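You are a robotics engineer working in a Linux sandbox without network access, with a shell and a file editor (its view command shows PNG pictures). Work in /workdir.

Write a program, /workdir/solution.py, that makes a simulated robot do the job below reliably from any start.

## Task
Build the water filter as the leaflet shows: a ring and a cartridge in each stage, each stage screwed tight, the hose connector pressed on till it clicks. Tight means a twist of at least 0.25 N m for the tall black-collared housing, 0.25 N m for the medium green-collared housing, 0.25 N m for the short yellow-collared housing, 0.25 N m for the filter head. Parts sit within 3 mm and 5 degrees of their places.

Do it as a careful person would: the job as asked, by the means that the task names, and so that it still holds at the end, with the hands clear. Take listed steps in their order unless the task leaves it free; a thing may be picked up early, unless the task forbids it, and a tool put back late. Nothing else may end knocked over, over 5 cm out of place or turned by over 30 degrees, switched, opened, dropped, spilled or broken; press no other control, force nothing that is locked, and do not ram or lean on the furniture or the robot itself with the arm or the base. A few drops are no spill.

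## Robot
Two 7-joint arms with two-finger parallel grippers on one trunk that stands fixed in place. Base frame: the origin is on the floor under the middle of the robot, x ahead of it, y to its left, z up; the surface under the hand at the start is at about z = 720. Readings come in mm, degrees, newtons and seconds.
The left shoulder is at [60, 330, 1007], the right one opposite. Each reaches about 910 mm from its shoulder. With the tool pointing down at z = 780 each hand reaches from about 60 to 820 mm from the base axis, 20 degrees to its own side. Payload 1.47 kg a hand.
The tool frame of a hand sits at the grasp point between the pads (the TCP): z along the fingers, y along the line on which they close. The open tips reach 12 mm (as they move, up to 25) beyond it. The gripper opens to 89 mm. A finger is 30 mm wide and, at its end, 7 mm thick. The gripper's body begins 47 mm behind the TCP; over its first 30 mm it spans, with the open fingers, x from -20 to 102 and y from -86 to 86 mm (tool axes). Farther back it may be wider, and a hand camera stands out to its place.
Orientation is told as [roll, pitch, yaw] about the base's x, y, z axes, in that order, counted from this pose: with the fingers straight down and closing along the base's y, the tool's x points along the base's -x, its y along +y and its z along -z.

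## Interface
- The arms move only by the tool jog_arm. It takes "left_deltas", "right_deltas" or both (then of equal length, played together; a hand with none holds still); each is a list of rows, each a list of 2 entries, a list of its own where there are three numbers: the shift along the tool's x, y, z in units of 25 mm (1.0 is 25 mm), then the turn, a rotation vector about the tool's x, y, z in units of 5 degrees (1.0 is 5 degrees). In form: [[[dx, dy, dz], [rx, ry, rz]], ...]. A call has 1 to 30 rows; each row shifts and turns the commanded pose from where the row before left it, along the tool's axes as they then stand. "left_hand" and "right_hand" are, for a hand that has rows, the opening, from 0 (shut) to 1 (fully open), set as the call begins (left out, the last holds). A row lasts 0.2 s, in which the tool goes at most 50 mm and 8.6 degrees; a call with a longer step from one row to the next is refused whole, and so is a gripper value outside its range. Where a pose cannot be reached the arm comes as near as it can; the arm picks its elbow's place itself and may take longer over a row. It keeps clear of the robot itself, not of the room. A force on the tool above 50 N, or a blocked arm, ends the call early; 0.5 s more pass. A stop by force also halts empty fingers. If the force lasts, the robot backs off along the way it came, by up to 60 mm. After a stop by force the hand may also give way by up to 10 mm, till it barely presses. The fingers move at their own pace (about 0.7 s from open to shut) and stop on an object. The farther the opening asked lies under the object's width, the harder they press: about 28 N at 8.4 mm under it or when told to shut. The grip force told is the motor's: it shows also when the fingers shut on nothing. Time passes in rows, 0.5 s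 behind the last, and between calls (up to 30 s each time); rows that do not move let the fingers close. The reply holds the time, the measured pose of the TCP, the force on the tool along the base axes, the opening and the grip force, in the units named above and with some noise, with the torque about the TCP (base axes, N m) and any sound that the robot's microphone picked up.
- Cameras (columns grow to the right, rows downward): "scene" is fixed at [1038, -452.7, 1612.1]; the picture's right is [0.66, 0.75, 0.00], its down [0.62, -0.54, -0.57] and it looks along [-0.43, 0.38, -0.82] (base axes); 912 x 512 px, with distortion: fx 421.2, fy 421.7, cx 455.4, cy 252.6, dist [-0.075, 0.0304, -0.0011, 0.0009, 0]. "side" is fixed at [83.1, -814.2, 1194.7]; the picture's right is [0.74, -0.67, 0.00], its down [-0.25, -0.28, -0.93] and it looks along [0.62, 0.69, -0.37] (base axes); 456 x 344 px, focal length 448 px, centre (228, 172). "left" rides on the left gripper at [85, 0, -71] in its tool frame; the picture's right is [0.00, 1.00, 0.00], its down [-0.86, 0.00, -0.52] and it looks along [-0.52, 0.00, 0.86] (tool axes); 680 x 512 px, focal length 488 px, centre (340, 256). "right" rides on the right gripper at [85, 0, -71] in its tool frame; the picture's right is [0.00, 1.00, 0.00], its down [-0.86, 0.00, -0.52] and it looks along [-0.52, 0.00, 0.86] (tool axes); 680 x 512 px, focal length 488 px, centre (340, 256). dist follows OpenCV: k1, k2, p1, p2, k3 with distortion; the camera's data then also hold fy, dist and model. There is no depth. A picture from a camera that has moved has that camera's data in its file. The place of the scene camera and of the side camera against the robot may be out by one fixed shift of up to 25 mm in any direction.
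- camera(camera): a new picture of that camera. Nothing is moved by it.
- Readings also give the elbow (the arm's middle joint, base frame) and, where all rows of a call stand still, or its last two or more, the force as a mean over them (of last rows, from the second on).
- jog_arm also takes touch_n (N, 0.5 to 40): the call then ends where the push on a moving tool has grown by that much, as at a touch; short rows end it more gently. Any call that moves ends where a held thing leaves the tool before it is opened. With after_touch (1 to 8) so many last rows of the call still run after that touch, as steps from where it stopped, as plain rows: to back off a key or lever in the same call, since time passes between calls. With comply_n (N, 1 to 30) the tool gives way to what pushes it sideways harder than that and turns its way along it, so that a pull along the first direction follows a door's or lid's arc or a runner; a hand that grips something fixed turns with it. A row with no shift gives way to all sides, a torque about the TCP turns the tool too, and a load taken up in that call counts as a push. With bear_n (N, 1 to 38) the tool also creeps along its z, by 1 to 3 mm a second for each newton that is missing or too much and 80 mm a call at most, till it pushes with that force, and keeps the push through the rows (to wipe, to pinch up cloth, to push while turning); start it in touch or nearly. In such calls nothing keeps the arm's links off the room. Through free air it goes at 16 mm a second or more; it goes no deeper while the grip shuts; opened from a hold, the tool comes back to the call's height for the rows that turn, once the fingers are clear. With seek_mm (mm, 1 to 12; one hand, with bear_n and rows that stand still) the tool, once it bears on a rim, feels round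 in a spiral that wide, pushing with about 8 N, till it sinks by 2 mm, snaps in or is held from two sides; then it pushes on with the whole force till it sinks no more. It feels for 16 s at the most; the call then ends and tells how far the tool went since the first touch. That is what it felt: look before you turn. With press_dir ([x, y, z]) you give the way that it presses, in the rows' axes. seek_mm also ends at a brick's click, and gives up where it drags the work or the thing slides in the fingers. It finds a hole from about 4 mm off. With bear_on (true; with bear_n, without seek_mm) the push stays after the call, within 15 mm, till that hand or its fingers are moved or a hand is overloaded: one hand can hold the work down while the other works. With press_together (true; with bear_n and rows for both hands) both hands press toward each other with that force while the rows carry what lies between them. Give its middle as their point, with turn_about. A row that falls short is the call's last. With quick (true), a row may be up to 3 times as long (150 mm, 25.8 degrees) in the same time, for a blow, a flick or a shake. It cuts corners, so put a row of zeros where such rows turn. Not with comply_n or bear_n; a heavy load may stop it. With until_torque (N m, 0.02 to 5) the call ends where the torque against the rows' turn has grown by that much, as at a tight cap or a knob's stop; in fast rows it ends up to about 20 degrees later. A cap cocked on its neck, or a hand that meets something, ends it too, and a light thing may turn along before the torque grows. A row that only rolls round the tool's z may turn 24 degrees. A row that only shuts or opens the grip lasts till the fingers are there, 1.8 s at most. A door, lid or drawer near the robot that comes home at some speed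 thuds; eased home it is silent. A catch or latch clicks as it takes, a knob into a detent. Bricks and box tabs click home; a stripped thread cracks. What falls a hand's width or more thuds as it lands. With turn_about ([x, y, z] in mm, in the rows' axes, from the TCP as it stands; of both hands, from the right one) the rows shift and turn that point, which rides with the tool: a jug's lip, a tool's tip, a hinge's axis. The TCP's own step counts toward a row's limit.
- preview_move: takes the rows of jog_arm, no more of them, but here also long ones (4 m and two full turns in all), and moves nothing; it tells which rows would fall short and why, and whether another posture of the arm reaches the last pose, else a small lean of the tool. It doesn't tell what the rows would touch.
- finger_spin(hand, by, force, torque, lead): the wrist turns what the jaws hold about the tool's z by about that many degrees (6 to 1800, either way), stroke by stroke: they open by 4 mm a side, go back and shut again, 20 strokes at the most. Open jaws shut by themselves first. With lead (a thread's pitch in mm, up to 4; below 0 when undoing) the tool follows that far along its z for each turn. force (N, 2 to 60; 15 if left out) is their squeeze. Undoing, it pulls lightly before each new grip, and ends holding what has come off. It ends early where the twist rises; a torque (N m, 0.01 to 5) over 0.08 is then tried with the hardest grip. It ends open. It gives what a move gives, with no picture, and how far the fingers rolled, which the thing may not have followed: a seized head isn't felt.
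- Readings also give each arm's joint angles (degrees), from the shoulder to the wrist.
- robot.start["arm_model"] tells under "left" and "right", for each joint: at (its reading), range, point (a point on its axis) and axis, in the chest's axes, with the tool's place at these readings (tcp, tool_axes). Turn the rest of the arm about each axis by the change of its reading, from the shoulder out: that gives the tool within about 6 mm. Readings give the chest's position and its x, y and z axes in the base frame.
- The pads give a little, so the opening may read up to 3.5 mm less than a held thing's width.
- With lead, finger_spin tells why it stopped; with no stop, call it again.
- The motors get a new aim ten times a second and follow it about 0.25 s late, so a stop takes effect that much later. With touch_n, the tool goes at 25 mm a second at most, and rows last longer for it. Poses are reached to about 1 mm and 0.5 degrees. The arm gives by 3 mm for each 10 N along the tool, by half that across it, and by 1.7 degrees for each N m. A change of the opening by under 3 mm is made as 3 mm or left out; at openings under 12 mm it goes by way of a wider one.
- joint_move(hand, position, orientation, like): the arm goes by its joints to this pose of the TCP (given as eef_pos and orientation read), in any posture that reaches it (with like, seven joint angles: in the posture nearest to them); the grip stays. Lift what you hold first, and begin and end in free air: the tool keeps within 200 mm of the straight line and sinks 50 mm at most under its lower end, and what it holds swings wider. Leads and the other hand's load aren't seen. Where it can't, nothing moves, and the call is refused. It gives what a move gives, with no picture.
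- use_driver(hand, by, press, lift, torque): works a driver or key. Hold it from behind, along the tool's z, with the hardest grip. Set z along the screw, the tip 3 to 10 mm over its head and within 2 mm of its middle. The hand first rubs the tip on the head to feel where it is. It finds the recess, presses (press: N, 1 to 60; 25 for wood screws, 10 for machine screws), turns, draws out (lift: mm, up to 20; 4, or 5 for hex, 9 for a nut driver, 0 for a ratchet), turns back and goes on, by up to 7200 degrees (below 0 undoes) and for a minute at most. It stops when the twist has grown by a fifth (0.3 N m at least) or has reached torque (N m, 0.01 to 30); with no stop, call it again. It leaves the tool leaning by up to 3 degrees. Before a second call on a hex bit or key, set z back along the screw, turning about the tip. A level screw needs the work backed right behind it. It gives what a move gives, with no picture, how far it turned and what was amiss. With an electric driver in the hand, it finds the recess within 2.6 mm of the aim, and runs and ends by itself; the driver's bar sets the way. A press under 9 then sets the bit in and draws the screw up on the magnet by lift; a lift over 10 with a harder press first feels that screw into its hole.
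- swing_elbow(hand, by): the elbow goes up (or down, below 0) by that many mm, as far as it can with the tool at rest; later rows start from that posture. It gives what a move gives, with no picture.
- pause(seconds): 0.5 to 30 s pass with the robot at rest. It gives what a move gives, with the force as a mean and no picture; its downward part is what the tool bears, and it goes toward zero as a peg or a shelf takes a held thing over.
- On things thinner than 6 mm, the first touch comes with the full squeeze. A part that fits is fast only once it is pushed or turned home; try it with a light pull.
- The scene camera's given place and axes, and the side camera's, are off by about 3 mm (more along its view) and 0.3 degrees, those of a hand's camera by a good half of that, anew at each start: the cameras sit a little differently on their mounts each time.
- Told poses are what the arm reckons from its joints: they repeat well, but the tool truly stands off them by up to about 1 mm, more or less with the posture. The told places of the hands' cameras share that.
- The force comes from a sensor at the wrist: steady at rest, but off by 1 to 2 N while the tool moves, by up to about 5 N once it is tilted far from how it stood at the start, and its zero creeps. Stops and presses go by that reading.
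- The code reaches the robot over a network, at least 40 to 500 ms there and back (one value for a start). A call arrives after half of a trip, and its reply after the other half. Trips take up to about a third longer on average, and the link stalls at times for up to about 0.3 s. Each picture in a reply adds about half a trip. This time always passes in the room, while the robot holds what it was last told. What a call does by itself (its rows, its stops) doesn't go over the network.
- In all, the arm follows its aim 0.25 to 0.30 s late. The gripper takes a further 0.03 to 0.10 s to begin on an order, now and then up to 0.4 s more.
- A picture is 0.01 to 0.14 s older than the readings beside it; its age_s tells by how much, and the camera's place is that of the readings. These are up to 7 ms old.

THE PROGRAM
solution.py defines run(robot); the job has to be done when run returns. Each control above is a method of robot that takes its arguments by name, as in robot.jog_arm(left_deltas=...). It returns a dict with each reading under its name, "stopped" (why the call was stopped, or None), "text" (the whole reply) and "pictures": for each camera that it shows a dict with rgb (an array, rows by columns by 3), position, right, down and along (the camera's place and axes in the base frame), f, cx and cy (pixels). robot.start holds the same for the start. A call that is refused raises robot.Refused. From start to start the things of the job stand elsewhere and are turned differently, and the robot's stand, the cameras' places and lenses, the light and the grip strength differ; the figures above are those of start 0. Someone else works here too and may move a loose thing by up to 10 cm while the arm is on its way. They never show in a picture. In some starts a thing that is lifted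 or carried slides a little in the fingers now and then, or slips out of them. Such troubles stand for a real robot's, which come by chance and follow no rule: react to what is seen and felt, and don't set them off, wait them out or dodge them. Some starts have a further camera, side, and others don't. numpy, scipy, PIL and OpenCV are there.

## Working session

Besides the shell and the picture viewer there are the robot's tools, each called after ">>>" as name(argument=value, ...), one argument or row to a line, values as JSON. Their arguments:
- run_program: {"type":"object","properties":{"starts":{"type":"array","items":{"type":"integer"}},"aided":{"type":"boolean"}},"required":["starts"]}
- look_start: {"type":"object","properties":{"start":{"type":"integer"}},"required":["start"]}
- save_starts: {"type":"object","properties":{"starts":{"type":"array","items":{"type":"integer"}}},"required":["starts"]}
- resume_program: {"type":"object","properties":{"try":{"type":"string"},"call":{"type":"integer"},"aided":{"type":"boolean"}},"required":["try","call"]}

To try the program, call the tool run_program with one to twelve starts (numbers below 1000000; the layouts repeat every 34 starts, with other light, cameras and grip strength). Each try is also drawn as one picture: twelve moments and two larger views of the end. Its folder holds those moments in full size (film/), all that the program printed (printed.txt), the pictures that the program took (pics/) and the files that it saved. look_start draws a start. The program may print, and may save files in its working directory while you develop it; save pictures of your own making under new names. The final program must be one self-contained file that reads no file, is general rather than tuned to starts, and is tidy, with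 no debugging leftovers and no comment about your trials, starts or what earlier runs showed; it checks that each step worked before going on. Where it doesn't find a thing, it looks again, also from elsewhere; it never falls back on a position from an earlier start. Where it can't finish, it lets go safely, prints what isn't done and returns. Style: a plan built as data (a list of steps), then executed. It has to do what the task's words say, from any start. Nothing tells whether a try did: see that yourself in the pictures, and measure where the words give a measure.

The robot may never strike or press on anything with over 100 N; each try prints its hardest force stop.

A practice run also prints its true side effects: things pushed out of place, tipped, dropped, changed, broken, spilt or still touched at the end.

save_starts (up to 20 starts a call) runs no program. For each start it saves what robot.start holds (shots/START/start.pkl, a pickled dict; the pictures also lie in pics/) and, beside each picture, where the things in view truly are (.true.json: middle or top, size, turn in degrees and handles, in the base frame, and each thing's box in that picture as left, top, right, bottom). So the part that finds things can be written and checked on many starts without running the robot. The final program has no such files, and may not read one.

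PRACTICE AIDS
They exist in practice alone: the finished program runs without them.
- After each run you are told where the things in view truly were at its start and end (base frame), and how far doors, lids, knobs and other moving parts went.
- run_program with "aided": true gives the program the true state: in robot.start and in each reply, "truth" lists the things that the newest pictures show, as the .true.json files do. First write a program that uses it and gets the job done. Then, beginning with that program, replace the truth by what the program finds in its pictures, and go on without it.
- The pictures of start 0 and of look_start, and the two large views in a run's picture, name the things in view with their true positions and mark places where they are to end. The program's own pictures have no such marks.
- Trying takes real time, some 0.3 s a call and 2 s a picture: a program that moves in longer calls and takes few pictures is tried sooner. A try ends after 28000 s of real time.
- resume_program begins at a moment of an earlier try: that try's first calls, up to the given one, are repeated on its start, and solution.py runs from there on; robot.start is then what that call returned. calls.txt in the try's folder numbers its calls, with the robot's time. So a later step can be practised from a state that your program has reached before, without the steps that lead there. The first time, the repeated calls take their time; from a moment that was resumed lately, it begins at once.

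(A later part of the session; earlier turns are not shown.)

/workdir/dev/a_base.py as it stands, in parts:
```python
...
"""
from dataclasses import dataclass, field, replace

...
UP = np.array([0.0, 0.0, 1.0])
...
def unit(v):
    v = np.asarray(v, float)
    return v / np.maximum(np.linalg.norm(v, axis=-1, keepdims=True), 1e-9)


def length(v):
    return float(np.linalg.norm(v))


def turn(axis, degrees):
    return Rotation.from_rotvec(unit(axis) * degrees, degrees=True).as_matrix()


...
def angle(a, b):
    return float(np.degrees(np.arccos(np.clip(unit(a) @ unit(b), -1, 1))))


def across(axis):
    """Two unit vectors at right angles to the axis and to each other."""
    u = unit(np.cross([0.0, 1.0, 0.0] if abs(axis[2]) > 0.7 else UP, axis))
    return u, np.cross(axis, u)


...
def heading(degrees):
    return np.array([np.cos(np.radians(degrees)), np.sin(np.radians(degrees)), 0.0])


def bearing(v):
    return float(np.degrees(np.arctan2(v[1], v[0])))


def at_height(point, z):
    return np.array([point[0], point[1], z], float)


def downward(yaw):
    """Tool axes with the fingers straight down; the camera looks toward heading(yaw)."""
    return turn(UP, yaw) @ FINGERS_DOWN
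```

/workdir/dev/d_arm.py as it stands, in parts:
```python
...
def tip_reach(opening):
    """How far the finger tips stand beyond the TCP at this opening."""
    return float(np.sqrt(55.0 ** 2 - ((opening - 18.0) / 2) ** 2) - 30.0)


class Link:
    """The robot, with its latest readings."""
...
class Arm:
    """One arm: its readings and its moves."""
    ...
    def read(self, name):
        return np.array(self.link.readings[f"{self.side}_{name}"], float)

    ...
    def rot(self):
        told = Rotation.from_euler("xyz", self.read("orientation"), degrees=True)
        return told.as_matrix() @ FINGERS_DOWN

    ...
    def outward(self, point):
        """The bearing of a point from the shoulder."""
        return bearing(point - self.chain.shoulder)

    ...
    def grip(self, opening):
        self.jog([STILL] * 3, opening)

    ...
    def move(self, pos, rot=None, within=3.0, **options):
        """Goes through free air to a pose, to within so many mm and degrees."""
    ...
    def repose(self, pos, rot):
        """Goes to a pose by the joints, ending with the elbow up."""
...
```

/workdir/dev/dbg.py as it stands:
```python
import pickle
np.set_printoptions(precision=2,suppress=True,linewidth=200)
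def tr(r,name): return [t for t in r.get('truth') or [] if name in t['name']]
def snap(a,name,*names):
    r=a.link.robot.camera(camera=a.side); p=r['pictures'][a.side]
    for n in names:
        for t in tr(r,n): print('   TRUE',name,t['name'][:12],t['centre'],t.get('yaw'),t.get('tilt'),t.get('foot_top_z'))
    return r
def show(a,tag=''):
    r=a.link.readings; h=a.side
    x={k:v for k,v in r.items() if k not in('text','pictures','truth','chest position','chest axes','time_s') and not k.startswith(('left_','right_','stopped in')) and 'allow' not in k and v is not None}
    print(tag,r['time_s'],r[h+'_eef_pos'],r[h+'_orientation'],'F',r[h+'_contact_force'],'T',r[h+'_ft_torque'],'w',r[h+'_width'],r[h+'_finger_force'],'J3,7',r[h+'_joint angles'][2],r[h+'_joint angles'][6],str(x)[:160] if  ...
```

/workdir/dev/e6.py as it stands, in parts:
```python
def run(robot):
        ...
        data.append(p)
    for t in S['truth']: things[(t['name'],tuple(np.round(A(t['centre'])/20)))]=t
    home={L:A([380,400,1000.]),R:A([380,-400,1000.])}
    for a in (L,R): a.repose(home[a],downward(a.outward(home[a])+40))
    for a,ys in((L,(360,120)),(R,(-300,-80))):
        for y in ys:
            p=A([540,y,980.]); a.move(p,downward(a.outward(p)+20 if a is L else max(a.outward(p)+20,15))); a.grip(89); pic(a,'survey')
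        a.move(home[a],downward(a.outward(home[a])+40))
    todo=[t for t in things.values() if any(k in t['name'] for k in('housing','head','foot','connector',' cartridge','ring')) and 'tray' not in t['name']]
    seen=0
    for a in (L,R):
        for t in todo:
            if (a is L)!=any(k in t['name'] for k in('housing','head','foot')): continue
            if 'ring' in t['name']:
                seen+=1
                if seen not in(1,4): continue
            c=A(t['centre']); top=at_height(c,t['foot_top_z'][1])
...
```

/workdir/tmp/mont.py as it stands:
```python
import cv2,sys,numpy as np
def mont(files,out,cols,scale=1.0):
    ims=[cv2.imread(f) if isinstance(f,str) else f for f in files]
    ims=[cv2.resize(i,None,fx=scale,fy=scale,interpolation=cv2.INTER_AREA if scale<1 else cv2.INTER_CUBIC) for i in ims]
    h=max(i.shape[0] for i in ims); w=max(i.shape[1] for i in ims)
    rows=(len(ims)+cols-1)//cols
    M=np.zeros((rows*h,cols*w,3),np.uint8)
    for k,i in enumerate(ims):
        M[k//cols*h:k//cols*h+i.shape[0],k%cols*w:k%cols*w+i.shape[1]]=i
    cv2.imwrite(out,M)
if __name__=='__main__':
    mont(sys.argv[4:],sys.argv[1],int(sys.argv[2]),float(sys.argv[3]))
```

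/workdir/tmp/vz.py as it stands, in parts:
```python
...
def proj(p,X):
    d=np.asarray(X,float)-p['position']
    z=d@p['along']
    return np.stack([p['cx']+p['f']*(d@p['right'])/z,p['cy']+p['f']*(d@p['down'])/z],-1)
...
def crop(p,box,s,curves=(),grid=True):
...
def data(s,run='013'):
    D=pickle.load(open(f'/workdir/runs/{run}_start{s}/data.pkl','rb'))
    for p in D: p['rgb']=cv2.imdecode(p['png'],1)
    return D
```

View /workdir/tmp/m.png

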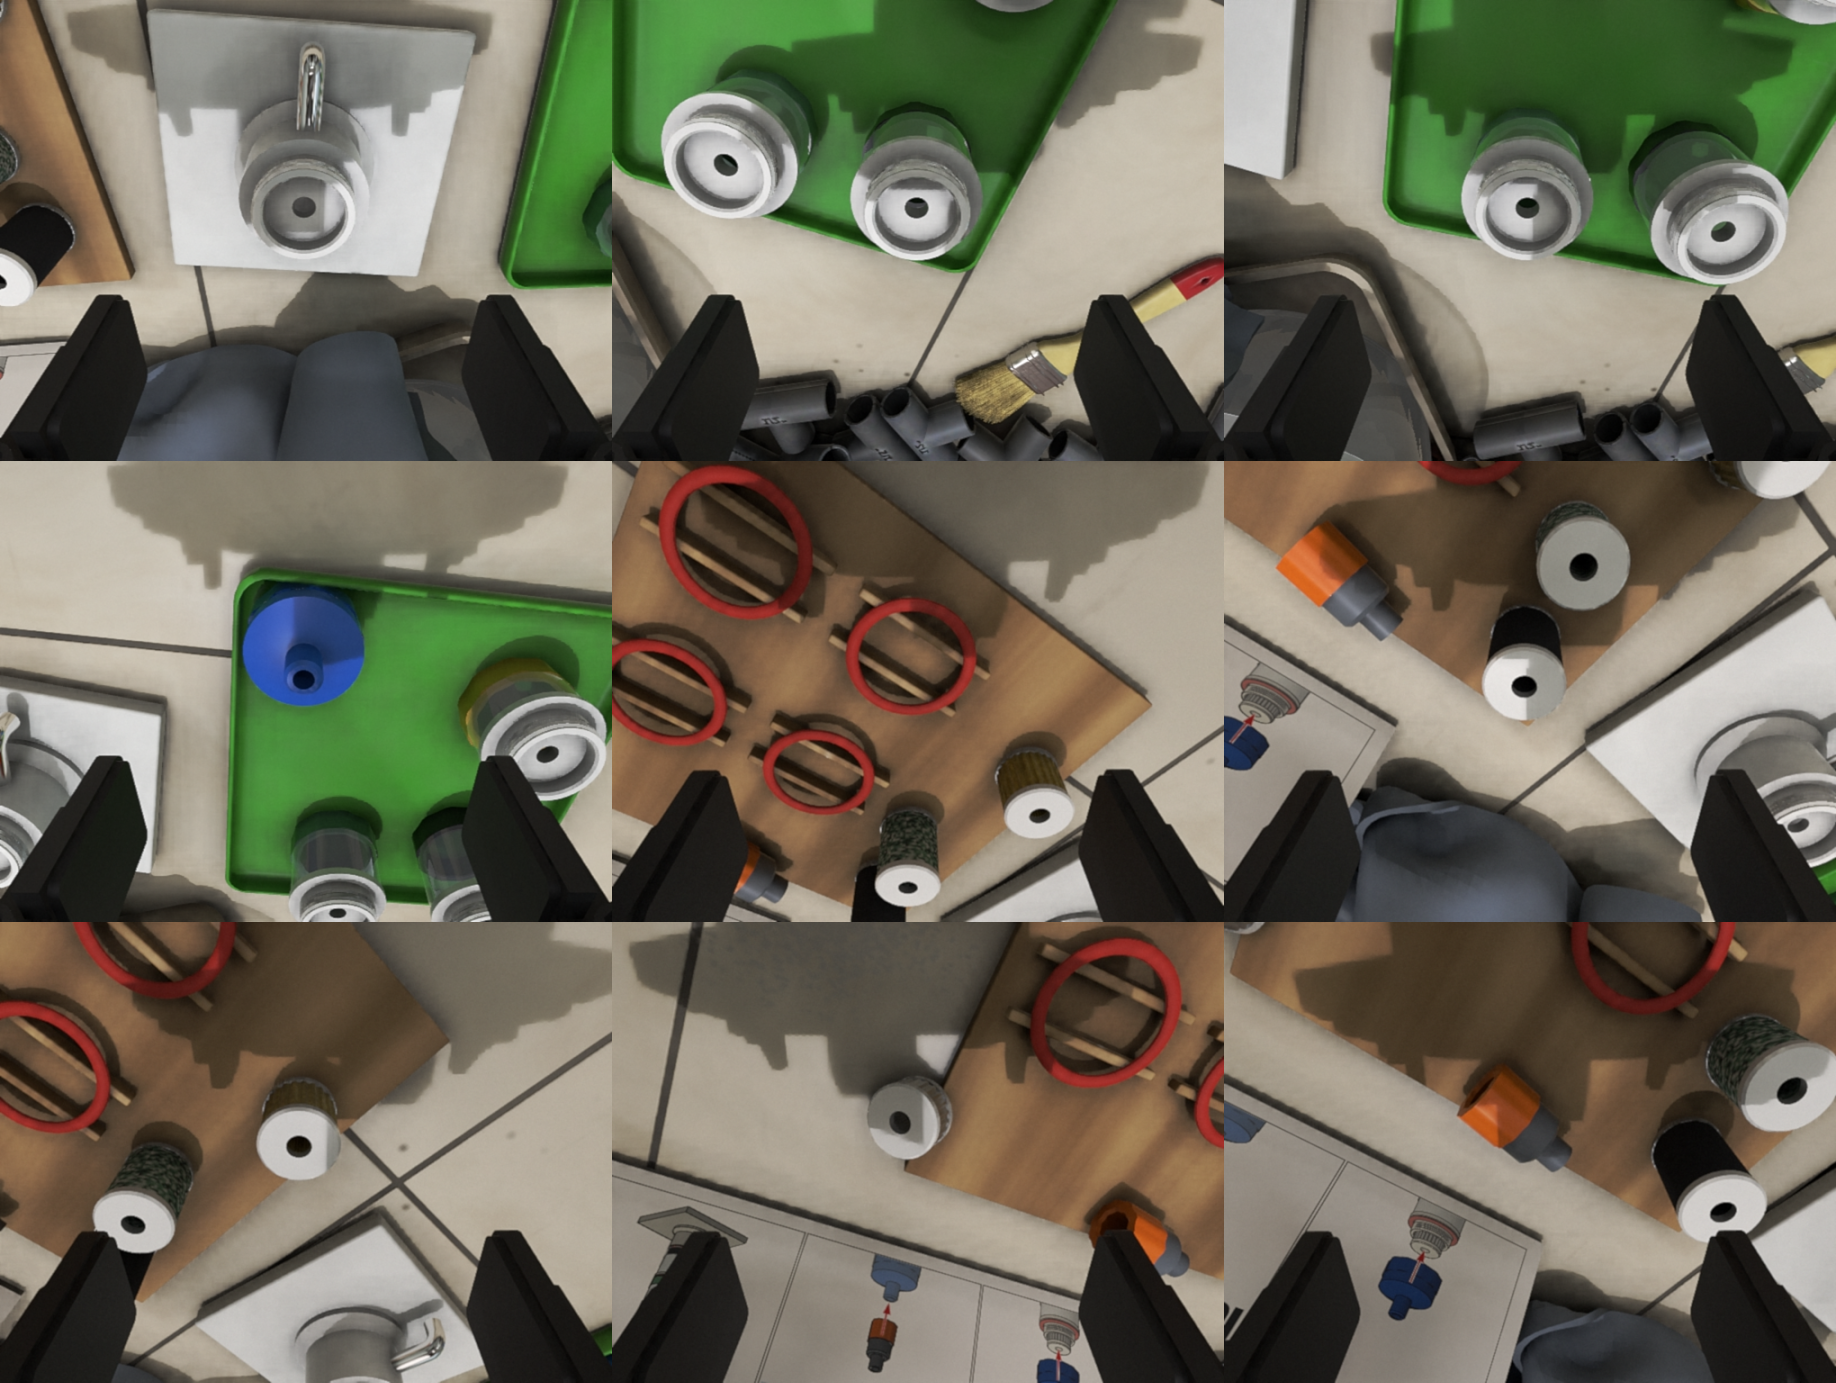

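```bash
cd /workdir; cat > dev/b_parts.py <<'E'
# ------------------------------------------------------------------- parts


@dataclass(frozen=True, eq=False)
class Shape:
    """A solid of revolution made of tubes: (bottom, top, bore radius, radius, colour)."""

    name: str
    tubes: tuple

    @cached_property
    def sizes(self):
        return np.array([tube[:4] for tube in self.tubes], float)

    @property
    def height(self):
        return self.sizes[:, 1].max()

    @property
    def radius(self):
        return self.sizes[:, 3].max()

    @cached_property
    def rims(self):
        """Points on the circular edges."""
        circles = {(r, z) for *heights, bore, radius, _ in self.tubes
                   for z in heights for r in (bore, radius) if r}
        return np.vstack([circle(r, z, int(9 * np.sqrt(r))) for r, z in sorted(circles)])

    @cached_property
    def skin(self):
        """Points on the faces, and the colour of each."""
        points, colours = [], []
        for bottom, top, bore, radius, colour in self.tubes:
            spots = [((bore + radius) / 2, z) for z in (bottom, top) if radius - bore > 3.5]
            spots += [(radius, z) for z in np.arange(bottom + 3, top - 2, 8)]
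            for r, z in spots:
                points.append(circle(r, z, 14))
                colours += [colour] * 14
        return np.vstack(points), np.array(colours)

    def outline(self, eye):
        """Points on the edges and the silhouette as seen from the eye, with their directions."""
        points, directions = [self.rims], [unit(np.cross(UP, self.rims))]
        distance = np.hypot(*eye[:2])
        for bottom, top, _, radius, _ in self.tubes:
            heights = np.arange(bottom + 2, top - 1, 3)
            for side in (-1, 1) if distance > radius else ():
                toward = bearing(eye) + side * np.degrees(np.arccos(radius / distance))
                points.append(radius * heading(toward) + np.outer(heights, UP))
                directions.append(np.outer(np.ones_like(heights), UP))
        return np.vstack(points), np.vstack(directions)

    def hides(self, points, eye):
        """Which of the points this solid hides from the eye."""
        solid = self.sizes + [0.3, -0.3, 0.3, -0.3]
        rays = eye - points + 1e-6
        ends = (solid[:, :2] - points[:, 2, None, None]) / rays[:, 2, None, None]
        enter, leave = np.clip(ends.min(2), 0, 1), np.clip(ends.max(2), 0, 1)
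        a, b, c = ((u[:, :2] * v[:, :2]).sum(1)[:, None]
                   for u, v in ((rays, rays), (rays, points), (points, points)))
        squares = [(a * t + 2 * b) * t + c for t in (np.clip(-b / a, enter, leave), enter, leave)]
        return ((leave > enter) & (squares[0] < solid[:, 3] ** 2)
                & (np.maximum(*squares[1:]) > solid[:, 2] ** 2)).any(1)

    def topped(self, other, height):
        """This solid with another one set on its axis."""
        raised = tuple((low + height, high + height, *rest) for low, high, *rest in other.tubes)
        return Shape(self.name, self.tubes + raised)


@dataclass(frozen=True, eq=False)
class Part:
    """A shape at a place: the middle of its bottom and the direction to its top."""

    shape: Shape
    base: np.ndarray
    axis: np.ndarray = field(default_factory=UP.copy)
    score: float = 0.0

    @cached_property
    def frame(self):
        return np.column_stack([*across(self.axis), self.axis])

    def at(self, height):
        return self.base + height * self.axis

    @property
    def centre(self):
        return self.at(self.shape.height / 2)

    @property
    def top(self):
        return self.at(self.shape.height)

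    @property
    def tilt(self):
        return angle(self.axis, UP)

    def inside(self, points):
        return (points - self.base) @ self.frame

    def outside(self, points):
        return points @ self.frame.T + self.base

    def moved(self, pos, rot):
        """This part, given in a frame with that pose, in the outer frame."""
        return replace(self, base=pos + rot @ self.base, axis=rot @ self.axis)

    def seen_from(self, pos, rot):
        return self.moved(-rot.T @ pos, rot.T)


def circle(radius, height, count):
    angles = np.linspace(0, 2 * np.pi, count, endpoint=False)
    return np.column_stack([radius * np.cos(angles), radius * np.sin(angles), np.full(count, height)])


def housing(name, height, colour):
    return Shape(name, ((0, 14, 22, 27, colour), (14, height - 16, 24.5, 26.7, "clear"),
                        (height - 16, height - 13, 5, 27, "white"),
                        (height - 13, height - 8, 5, 21, "white"),
                        (height - 8, height, 17, 21, "white")))


def cartridge(name, height, colour):
    return Shape(name, ((0, 2, 5, 16, "white"), (2, height - 2, 5, 15, colour),
                        (height - 2, height, 5, 16, "white")))


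FOOT = Shape("foot", ((12, 15, 0, 34, "white"), (15, 52, 0, 27, "white"),
                      (52, 57, 5, 21, "white"), (57, 65, 17, 21, "white")))
TALL = housing("tall housing", 67, "black")
MEDIUM = housing("medium housing", 59, "green")
SHORT = housing("short housing", 51, "yellow")
CARBON = cartridge("carbon cartridge", 48, "black")
ZEOLITE = cartridge("zeolite cartridge", 40, "moss")
FELT = cartridge("felt cartridge", 32, "ochre")
MESH = cartridge("mesh cartridge", 20, "steel")
RING = Shape("ring", ((0, 3.5, 22.5, 27.5, "red"),))
HEAD = Shape("head", ((0, 14, 22, 27, "blue"), (14, 28, 4, 27, "blue"), (28, 46, 4, 7, "blue")))
CONNECTOR = Shape("connector", ((0, 18, 7, 14, "orange"), (18, 32, 4, 12.5, "grey"),
                                (32, 46, 4, 7, "grey")))


E
sed -i 's/^from dataclasses import dataclass, field, replace/from dataclasses import dataclass, field, replace\nfrom functools import cached_property/' dev/a_base.py
cat > tmp/a.py <<'E'
from vz import *
import glob
ims=[]
for f in ['runs/003_start0/conn.pkl']: pass
print(glob.glob('runs/003_start0/*.pkl'))
for s in (2,4,8,13,17,18,26,31):
    D=data(s)
    for p in D:
        if p['tag'] in('hose connector',):
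            t=[t for t in p['truth'] if t['name']==p['tag']]
            if not t: continue
            u,v=proj(p,t[0]['centre']).astype(int)
            ims.append(crop(p,(max(u-80,0),max(v-70,0),u+80,v+70),2.2,grid=False))
mont(ims[:12],'tmp/m.png',4)
E
python3 tmp/a.py
```

```text
['runs/003_start0/foot0.pkl', 'runs/003_start0/tray3.pkl', 'runs/003_start0/foot1.pkl', 'runs/003_start0/leaf2.pkl', 'runs/003_start0/board.pkl', 'runs/003_start0/ring.pkl', 'runs/003_start0/tray0.pkl', 'runs/003_start0/leaf1.pkl', 'runs/003_start0/leaf4.pkl', 'runs/003_start0/conn.pkl', 'runs/003_start0/leaf0.pkl', 'runs/003_start0/foot2.pkl', 'runs/003_start0/tray1.pkl', 'runs/003_start0/leaf3.pkl', 'runs/003_start0/cart.pkl', 'runs/003_start0/tray2.pkl']
```

View /workdir/tmp/m.png

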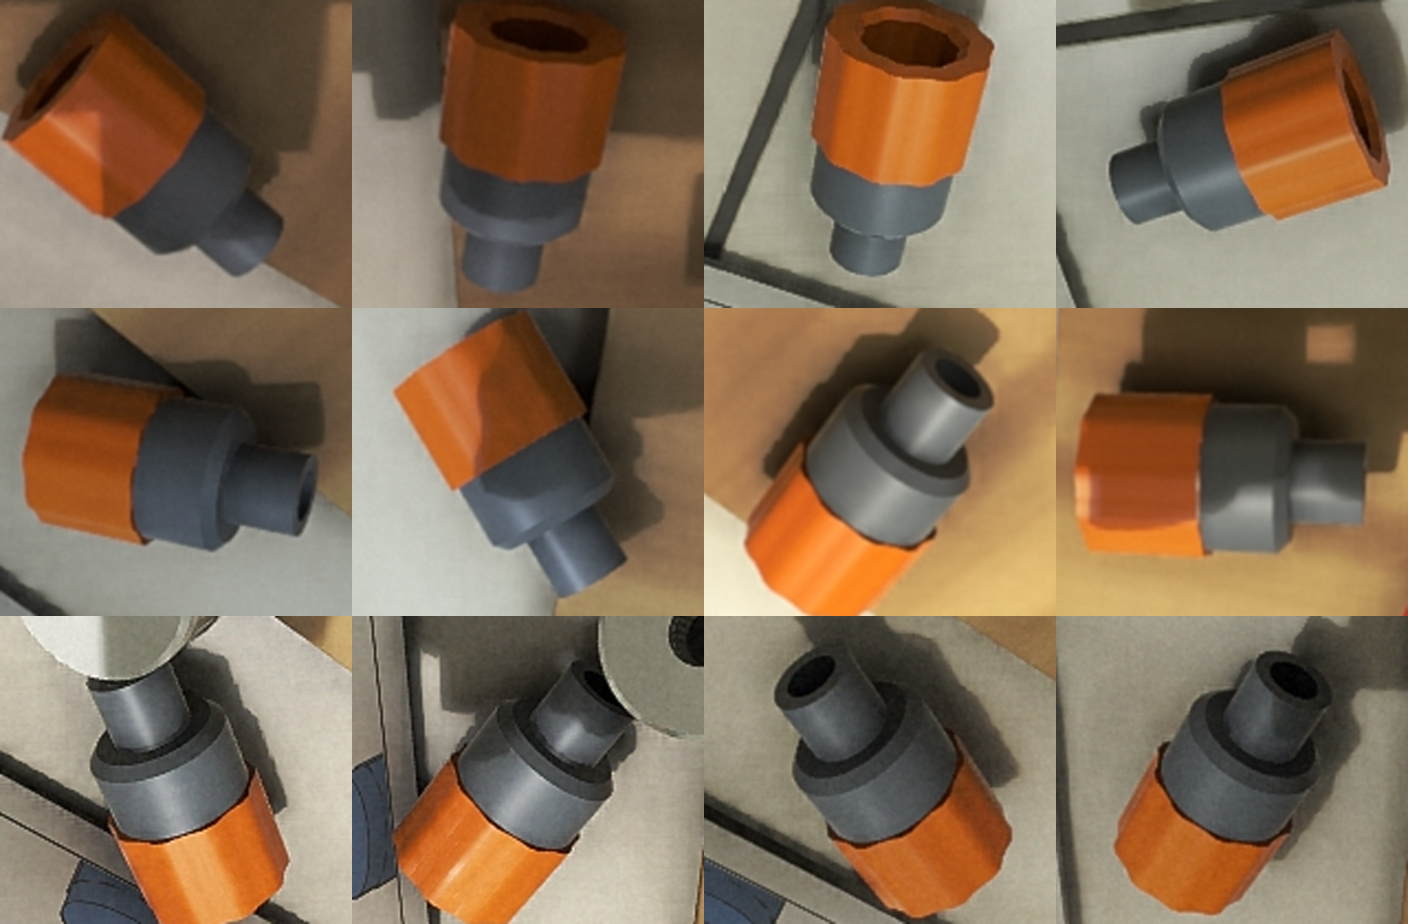

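```bash
cd /workdir; cat > dev/c_vision.py <<'E'
# ------------------------------------------------------------------ vision


def blur(image, sigma):
    return cv2.GaussianBlur(image, (0, 0), sigma)


def sample(image, pixels):
    return cv2.remap(image, np.asarray(pixels, np.float32), None, cv2.INTER_LINEAR)


class Picture:
    """A picture of a hand camera, with what is known of the hand at that moment."""

    def __init__(self, data, pos, rot, opening, error=np.zeros(6)):
        self.rgb, self.f = data["rgb"], data["f"]
        self.pos, self.rot, self.opening = pos, rot, opening
        self.eye = data["position"] + rot @ error[:3]
        axes = np.array([data["right"], data["down"], data["along"]])
        self.axes = axes @ turn(rot @ error[3:], length(error[3:])).T
        self.middle = np.array([data["cx"], data["cy"]]) - 0.5

    @cached_property
    def edges(self):
        """Strength of the edge at each pixel, as a vector at twice the angle of its normal."""
        image = blur(np.sqrt(self.rgb + np.float32(6)), 0.8)
        gx, gy = cv2.Sobel(image, -1, 1, 0) / 8, cv2.Sobel(image, -1, 0, 1) / 8
        xx, yy, xy = (gx * gx).sum(2), (gy * gy).sum(2), (gx * gy).sum(2)
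        size = np.sqrt(xx + yy) + 1e-4
        return np.dstack([xx - yy, 2 * xy]) / (size * (blur(size, 3) + 0.12))[..., None]

    def project(self, points):
        rays = (points - self.eye) @ self.axes.T
        return self.middle + self.f * rays[..., :2] / np.maximum(rays[..., 2:], 1)

    def shows(self, points):
        """Which points lie in the frame and not behind a finger or the palm."""
        shown = (np.abs(self.project(points) - self.middle) < self.middle - 4).all(1)
        start, eye = (points - self.pos) @ self.rot, (self.eye - self.pos) @ self.rot
        for box in hand_boxes(self.opening):
            ends = (box[:, None] - start) / (eye - start + 1e-6)
            shown &= np.maximum(ends.min(0).max(1), 0) > ends.max(0).min(1)
        return shown

    def visible(self, part, local, others):
        """Which of a part's own points can be seen."""
        points = part.outside(local)
        shown = self.shows(points) & ~part.shape.hides(local, part.inside(self.eye))
        for other in others:
            shown &= ~other.shape.hides(other.inside(points), other.inside(self.eye))
        return shown

    def outline(self, part, others=()):
        """The visible edge points of a part, and the edges' normals in the picture."""
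        local, directions = part.shape.outline(part.inside(self.eye))
        shown = self.visible(part, local, others)
        points = part.outside(local[shown])
        along = self.project(points + directions[shown] @ part.frame.T) - self.project(points)
        return points, unit(along)[:, ::-1] * [1, -1]


def hand_boxes(opening):
    """Boxes round the two fingers, in the tool frame: rows of lowest and highest corner."""
    tip, inner = tip_reach(opening), opening / 2
    boxes = []
    for side in (-1, 1):
        for width, back, thickness in ((15, 0, 8), (16, 16, 16)):
            boxes.append(np.sort([[-width, side * inner, -50],
                                  [width, side * (inner + thickness), tip - back]], axis=0))
    return boxes


def doubled(normals):
    x, y = normals.T
    return np.stack([x * x - y * y, 2 * x * y], -1)


class EdgeFit:
    """A part's edges in some pictures, and how they fit as the part is nudged.

    A nudge is a shift along x, y and z, and a lean about the part's two cross axes.
    """

    LEAN = 2.0
    STEP = 0.5

    def __init__(self, part, pictures, reach, others):
        self.part, self.pivot = part, part.at(0.7 * part.shape.height)
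        self.scale = max(picture.f / length(part.centre - picture.eye) for picture in pictures)
        count = int((1.5 * reach * self.scale + 3) / self.STEP)
        self.offsets = np.arange(-count, count + 1) * self.STEP
        slopes, profiles = [np.zeros((0, 5))], [np.zeros((0, len(self.offsets)), np.float32)]
        for picture in pictures:
            points, normals = picture.outline(part, others)
            if len(points) < 10:
                continue
            pixels = picture.project(points)
            moves = [*np.eye(3), *(np.cross(axis, points - self.pivot) * np.radians(self.LEAN)
                                   for axis in part.frame.T[:2])]
            slopes.append(np.column_stack(
                [((picture.project(points + move) - pixels) * normals).sum(1) for move in moves]))
            edges = sample(picture.edges, pixels[:, None] + self.offsets[:, None] * normals[:, None])
            profiles.append((edges * doubled(normals)[:, None]).sum(2).astype(np.float32))
        self.slopes, self.profiles = np.vstack(slopes), np.vstack(profiles)

    def strengths(self, nudges, sigma=0.0):
        profiles = self.profiles
        if sigma:
            profiles = cv2.GaussianBlur(profiles, (0, 1), sigma / self.STEP)
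        places = (nudges @ self.slopes.T - self.offsets[0]) / self.STEP + 0.5
        places = np.clip(places.astype(int), 0, len(self.offsets) - 1)
        return profiles[np.arange(len(profiles)), places].sum(1) / (len(profiles) + 40)

    def climb(self, nudge, freedom, sigma):
        """The nearest best nudge: each point is drawn to the edges within sigma pixels."""
        pulls = np.maximum(self.profiles, 0) ** 2
        for _ in range(5):
            gaps = self.offsets - (self.slopes @ nudge)[:, None]
            weights = pulls * np.exp(-0.5 * (gaps / sigma) ** 2)
            slopes = self.slopes * freedom
            normal = (slopes.T * weights.sum(1)) @ slopes + 2 * np.eye(5)
            nudge = nudge + 1.4 * freedom * np.linalg.solve(normal, slopes.T @ (weights * gaps).sum(1))
        return nudge

    def best(self, freedom, reach):
        nudge, random = np.zeros(5), np.random.default_rng(0)
        while reach > 0.4:
            trials = nudge + np.vstack([np.zeros(5), random.normal(size=(400, 5)) * freedom * reach / 2])
            nudge = trials[self.strengths(trials, 0.2 * reach * self.scale).argmax()]
            reach /= 2
        nudge = self.climb(nudge, freedom, 1.2)
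        lean = self.part.frame[:, :2] @ nudge[3:] * self.LEAN
        rot = turn(lean, length(lean))
        return Part(self.part.shape, self.pivot + nudge[:3] + rot @ (self.part.base - self.pivot),
                    rot @ self.part.axis, float(self.strengths(nudge[None])[0]))


FREE, UPRIGHT, LEVEL = np.ones(5), np.array([1.0, 1, 1, 0, 0]), np.array([1.0, 1, 0, 0, 0])


def fit(part, pictures, freedom=FREE, reach=4.0, others=()):
    """The part, moved by up to about reach till its edges lie on those in the pictures."""
    for span in (reach, reach / 2, 0.4):
        edges = EdgeFit(part, pictures, span, others)
        if not len(edges.slopes):
            return replace(part, score=0.0)
        part = edges.best(freedom, span)
    return part


E
cat > tmp/lib.py <<'E'
import sys,glob,time
from vz import *
_src=''.join(open(f).read() for f in sorted(glob.glob('/workdir/dev/[a-d]_*.py')))
exec(compile(_src,'SRC','exec'),globals())
np.set_printoptions(precision=2,suppress=True,linewidth=200)
NAMES={'filter foot':FOOT,'tall black-collared housing':TALL,'medium green-collared housing':MEDIUM,'short yellow-collared housing':SHORT,'filter head':HEAD,'sealing ring':RING,'carbon cartridge':CARBON,'zeolite cartridge':ZEOLITE,'felt cartridge':FELT,'mesh cartridge':MESH,'hose connector':CONNECTOR}
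def tpart(t):
    sh=NAMES[t['name']]; a=turn(UP,t['yaw'])@turn([1,0,0],t['tilt'])@UP
    c=np.array(t['centre'],float)
    if t['tilt']==0: c[2]=t['foot_top_z'][0]+sh.height/2
    return Part(sh,c-a*sh.height/2,a)
def pic(p,err=np.zeros(6)): return Picture(p,p['pos'],p['rot'],p['opening'],err)
def overlay(P,parts,half=90,s=3,others=()):
    u,v=P.project(parts[0].centre).astype(int); x0,y0=int(np.clip(u-half,0,680-2*half)),int(np.clip(v-half,0,512-2*half))
    im=cv2.resize(np.ascontiguousarray(P.rgb[y0:y0+2*half,x0:x0+2*half,::-1]),None,fx=s,fy=s,interpolation=cv2.INTER_CUBIC)
    for part,col in zip(parts,[(255,0,255),(0,255,255),(255,255,0)]*9):
        for a,b in P.project(P.outline(part,others)[0]): cv2.circle(im,(int((a+.5-x0)*s),int((b+.5-y0)*s)),1,col,-1)
    return im
STARTS=(2,4,8,13,17,18,26,31)
def pairs(s):
    D=data(s)
    for i in range(4,len(D)-1):
        if D[i]['tag']==D[i+1]['tag'] and (i<5 or D[i-1]['tag']!=D[i]['tag']):
            ts=[t for t in D[i+1]['truth'] if t['name']==D[i]['tag']]
            if not ts: continue
            t=min(ts,key=lambda t:length(np.array(t['centre'])[:2]-D[i+1]['pos'][:2]))
            yield t,[pic(D[i]),pic(D[i+1])]
E
cat > tmp/a.py <<'E'
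from lib import *
ims=[]
for s in STARTS[:4]:
    for t,ps in pairs(s):
        T=tpart(t); t0=time.time()
        q=fit(replace(T,base=T.base+[2,-2,1]),ps,reach=5)
        print(s,t['name'][:8],t['tilt'],'err',q.top-T.top,'ang %.1f'%angle(q.axis,T.axis),'score %.2f'%q.score,'t %.2f'%(time.time()-t0))
        if s==8: ims.append(overlay(ps[0],[q],s=2.2))
mont(ims,'tmp/m.png',4)
E
python3 tmp/a.py
```

```text
2 filter f 0 err [ 0.2  -0.07  0.72] ang 1.1 score 0.64 t 0.11
2 tall bla 0 err [-0.57 -0.31 -3.55] ang 1.4 score 0.96 t 0.08
2 medium g 0 err [-0.27  0.02 -4.17] ang 1.2 score 0.93 t 0.09
2 short ye 0 err [-0.21  0.25 -4.38] ang 1.1 score 0.94 t 0.08
2 filter h 0 err [ 2.02  0.66 -8.11] ang 3.6 score 0.79 t 0.07
2 sealing  0 err [ 1.79 -2.21  2.13] ang 1.3 score 0.85 t 0.06
2 carbon c 0 err [ 0.89 -2.47  3.24] ang 1.6 score 0.89 t 0.07
2 zeolite  0 err [ 1.73 -2.36  2.83] ang 1.1 score 0.87 t 0.07
2 felt car 0 err [ 1.81 -2.66  2.27] ang 1.3 score 0.81 t 0.07
2 sealing  0 err [ 1.45 -2.6   2.21] ang 1.5 score 0.83 t 0.06
2 mesh car 26 err [-0.4  -2.79  4.07] ang 10.2 score 0.99 t 0.07
2 hose con 90 err [ 6.54  3.16 -3.4 ] ang 8.4 score 0.34 t 0.07
4 filter f 0 err [-0.52 -1.53 -2.41] ang 1.0 score 0.72 t 0.08
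4 tall bla 90 err [-1.36  0.13  9.  ] ang 5.8 score 0.31 t 0.08
4 medium g 0 err [-0.6  -1.51 -1.23] ang 0.6 score 0.85 t 0.09
4 short ye 0 err [-0.61 -1.5  -1.1 ] ang 0.5 score 0.90 t 0.08
4 filter h 0 err [-0.03 -1.04 -6.19] ang 0.3 score 0.87 t 0.07
4 sealing  0 err [-0.62  0.32 -1.9 ] ang 2.3 score 0.95 t 0.07
4 carbon c 0 err [-0.74  0.18 -1.37] ang 1.7 score 0.89 t 0.07
4 zeolite  0 err [-0.82  0.38 -1.32] ang 1.1 score 0.86 t 0.07
4 felt car 0 err [-0.94  0.25 -0.98] ang 0.2 score 0.89 t 0.07
4 sealing  0 err [-0.72  0.55 -2.1 ] ang 2.6 score 0.92 t 0.07
4 mesh car 0 err [-0.48  0.48 -1.96] ang 1.5 score 0.90 t 0.06
4 hose con 90 err [-0.16  1.36 -4.13] ang 4.8 score 0.74 t 0.06
8 filter f 0 err [ 0.09 -0.53 -5.01] ang 1.9 score 0.70 t 0.08
8 tall bla 0 err [ 1.63 -1.65 -0.21] ang 2.0 score 0.78 t 0.09
8 medium g 0 err [ 0.63 -1.37 -1.95] ang 1.4 score 0.75 t 0.09
8 short ye 0 err [ 1.12  0.46 -4.74] ang 0.6 score 0.83 t 0.08
8 filter h 0 err [ 2.06 -0.07 -8.61] ang 3.2 score 0.77 t 0.07
8 sealing  0 err [-0.73  0.59 -0.86] ang 2.8 score 0.82 t 0.07
8 carbon c 0 err [-1.28 -1.03  2.79] ang 3.0 score 0.86 t 0.07
8 zeolite  0 err [-0.6   0.33 -0.2 ] ang 0.9 score 0.84 t 0.07
8 felt car 0 err [-0.75 -0.26  0.41] ang 0.4 score 0.87 t 0.07
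8 sealing  0 err [-0.55  0.61 -0.64] ang 3.2 score 0.86 t 0.07
8 mesh car 0 err [-0.53  0.13  0.54] ang 3.7 score 0.94 t 0.07
8 hose con 76 err [9.03 0.23 2.95] ang 20.0 score 0.07 t 0.07
13 filter f 0 err [-0.86  0.62 -2.49] ang 0.6 score 0.77 t 0.08
13 tall bla 90 err [ 6.5  -8.04 -8.99] ang 11.1 score 0.19 t 0.07
13 medium g 0 err [-0.86 -0.25 -1.83] ang 0.3 score 0.98 t 0.08
13 short ye 0 err [-0.58  0.48 -2.79] ang 0.9 score 0.98 t 0.08
13 filter h 0 err [ 0.26  0.76 -7.23] ang 0.2 score 0.86 t 0.06
13 sealing  0 err [0.17 0.48 3.12] ang 2.5 score 0.86 t 0.06
13 carbon c 0 err [-0.8  -1.11  4.98] ang 3.0 score 0.90 t 0.07
13 zeolite  0 err [-0.06 -0.02  4.24] ang 1.1 score 0.83 t 0.07
13 felt car 0 err [-0.01 -0.03  3.65] ang 0.6 score 0.86 t 0.06
13 sealing  0 err [0.34 0.64 3.21] ang 2.6 score 0.88 t 0.06
13 mesh car 25 err [ 2.08 -7.19  4.97] ang 34.9 score 0.79 t 0.06
13 hose con 90 err [-7.09 -3.8   2.65] ang 8.6 score 0.13 t 0.06
```

View /workdir/tmp/m.png

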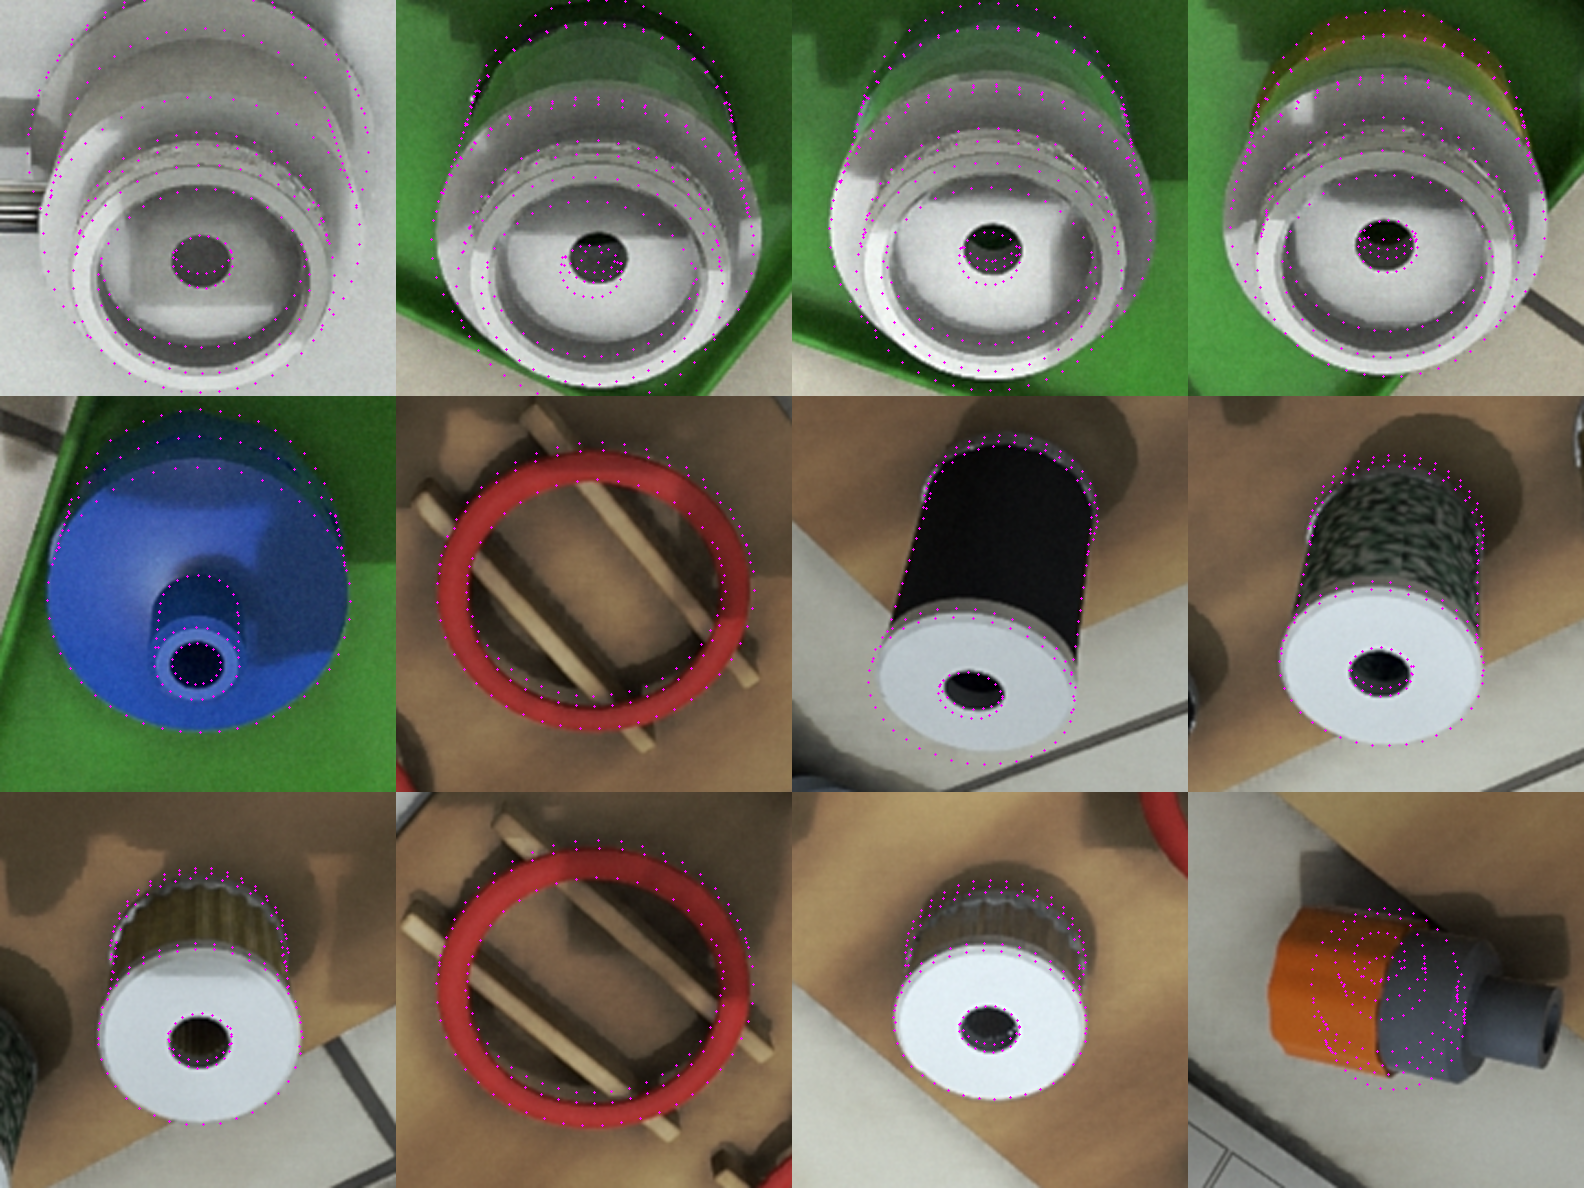

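```bash
cd /workdir; cat > dev/e7.py <<'E'
def run(robot):
    link=Link(robot); S=robot.start; L=Arm(link,'left'); R=Arm(link,'right')
    A=np.array; data=[]; things={}
    def pic(a,tag):
        r=robot.camera(camera=a.side); p=dict(r['pictures'][a.side])
        p['png']=cv2.imencode('.png',p.pop('rgb'))[1]; p.update(tag=tag,side=a.side,pos=a.pos,rot=a.rot,opening=a.opening,truth=r['truth'])
        for t in r['truth']:
            if 'ring' not in t['name']: things[t['name']]=t
        data.append(p)
    for t in S['truth']: things[t['name']]=t
    sg={L:1,R:-1}
    home={L:A([380,400,1000.]),R:A([380,-400,1000.])}
    def gohome(a): a.move(home[a],downward(a.outward(home[a])+40*sg[a]))
    for a in (L,R): a.repose(home[a],downward(a.outward(home[a])+40*sg[a]))
    for a,ys in((L,(380,230,80)),(R,(-370,-230,-90))):
        for y in ys:
            p=A([590,y,1060.]); a.move(p,downward(a.outward(p)+20*sg[a])); a.grip(89); pic(a,'survey')
        gohome(a)
    for a,cal,names in((L,'short',('filter foot','filter head','short y','tall b')),(R,'felt',('felt c','hose conn','mesh c','sealing ring'))):
        t=[t for n,t in things.items() if n.startswith(cal)][0]; top=at_height(t['centre'],t['foot_top_z'][1]); o=a.outward(top)
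        for off,h in((20,60),(100,140),(175,60),(-110,140),(-30,60)):
            try: a.move(top+UP*h,downward(o+off*sg[a])); a.grip(89); pic(a,'cal '+t['name'])
            except Trouble as e: print(e)
        a.move(a.pos+[-60,0,60]); gohome(a)
        for nm in names:
            t=[t for n,t in things.items() if n.startswith(nm)][0]; c=A(t['centre'],float); o=a.outward(c)
            for off in (18,50):
                rot=turn(np.cross(heading(o+off*sg[a]),UP),38)@downward(o+off*sg[a])
                pos=at_height(c-heading(o+off*sg[a])*60,815)
                try:
                    a.move(pos+UP*50,rot); a.move(pos,rot); a.grip(89); pic(a,'side '+t['name']); a.move(pos+UP*50,rot)
                except Trouble as e: print(e)
        a.move(a.pos+[-60,0,60]); gohome(a)
    pickle.dump(data,open('data.pkl','wb'))
    print(' '*2500)
E
cat dev/a_base.py dev/d_arm.py dev/dbg.py dev/e7.py > solution.py
```

```text
(no output)
```

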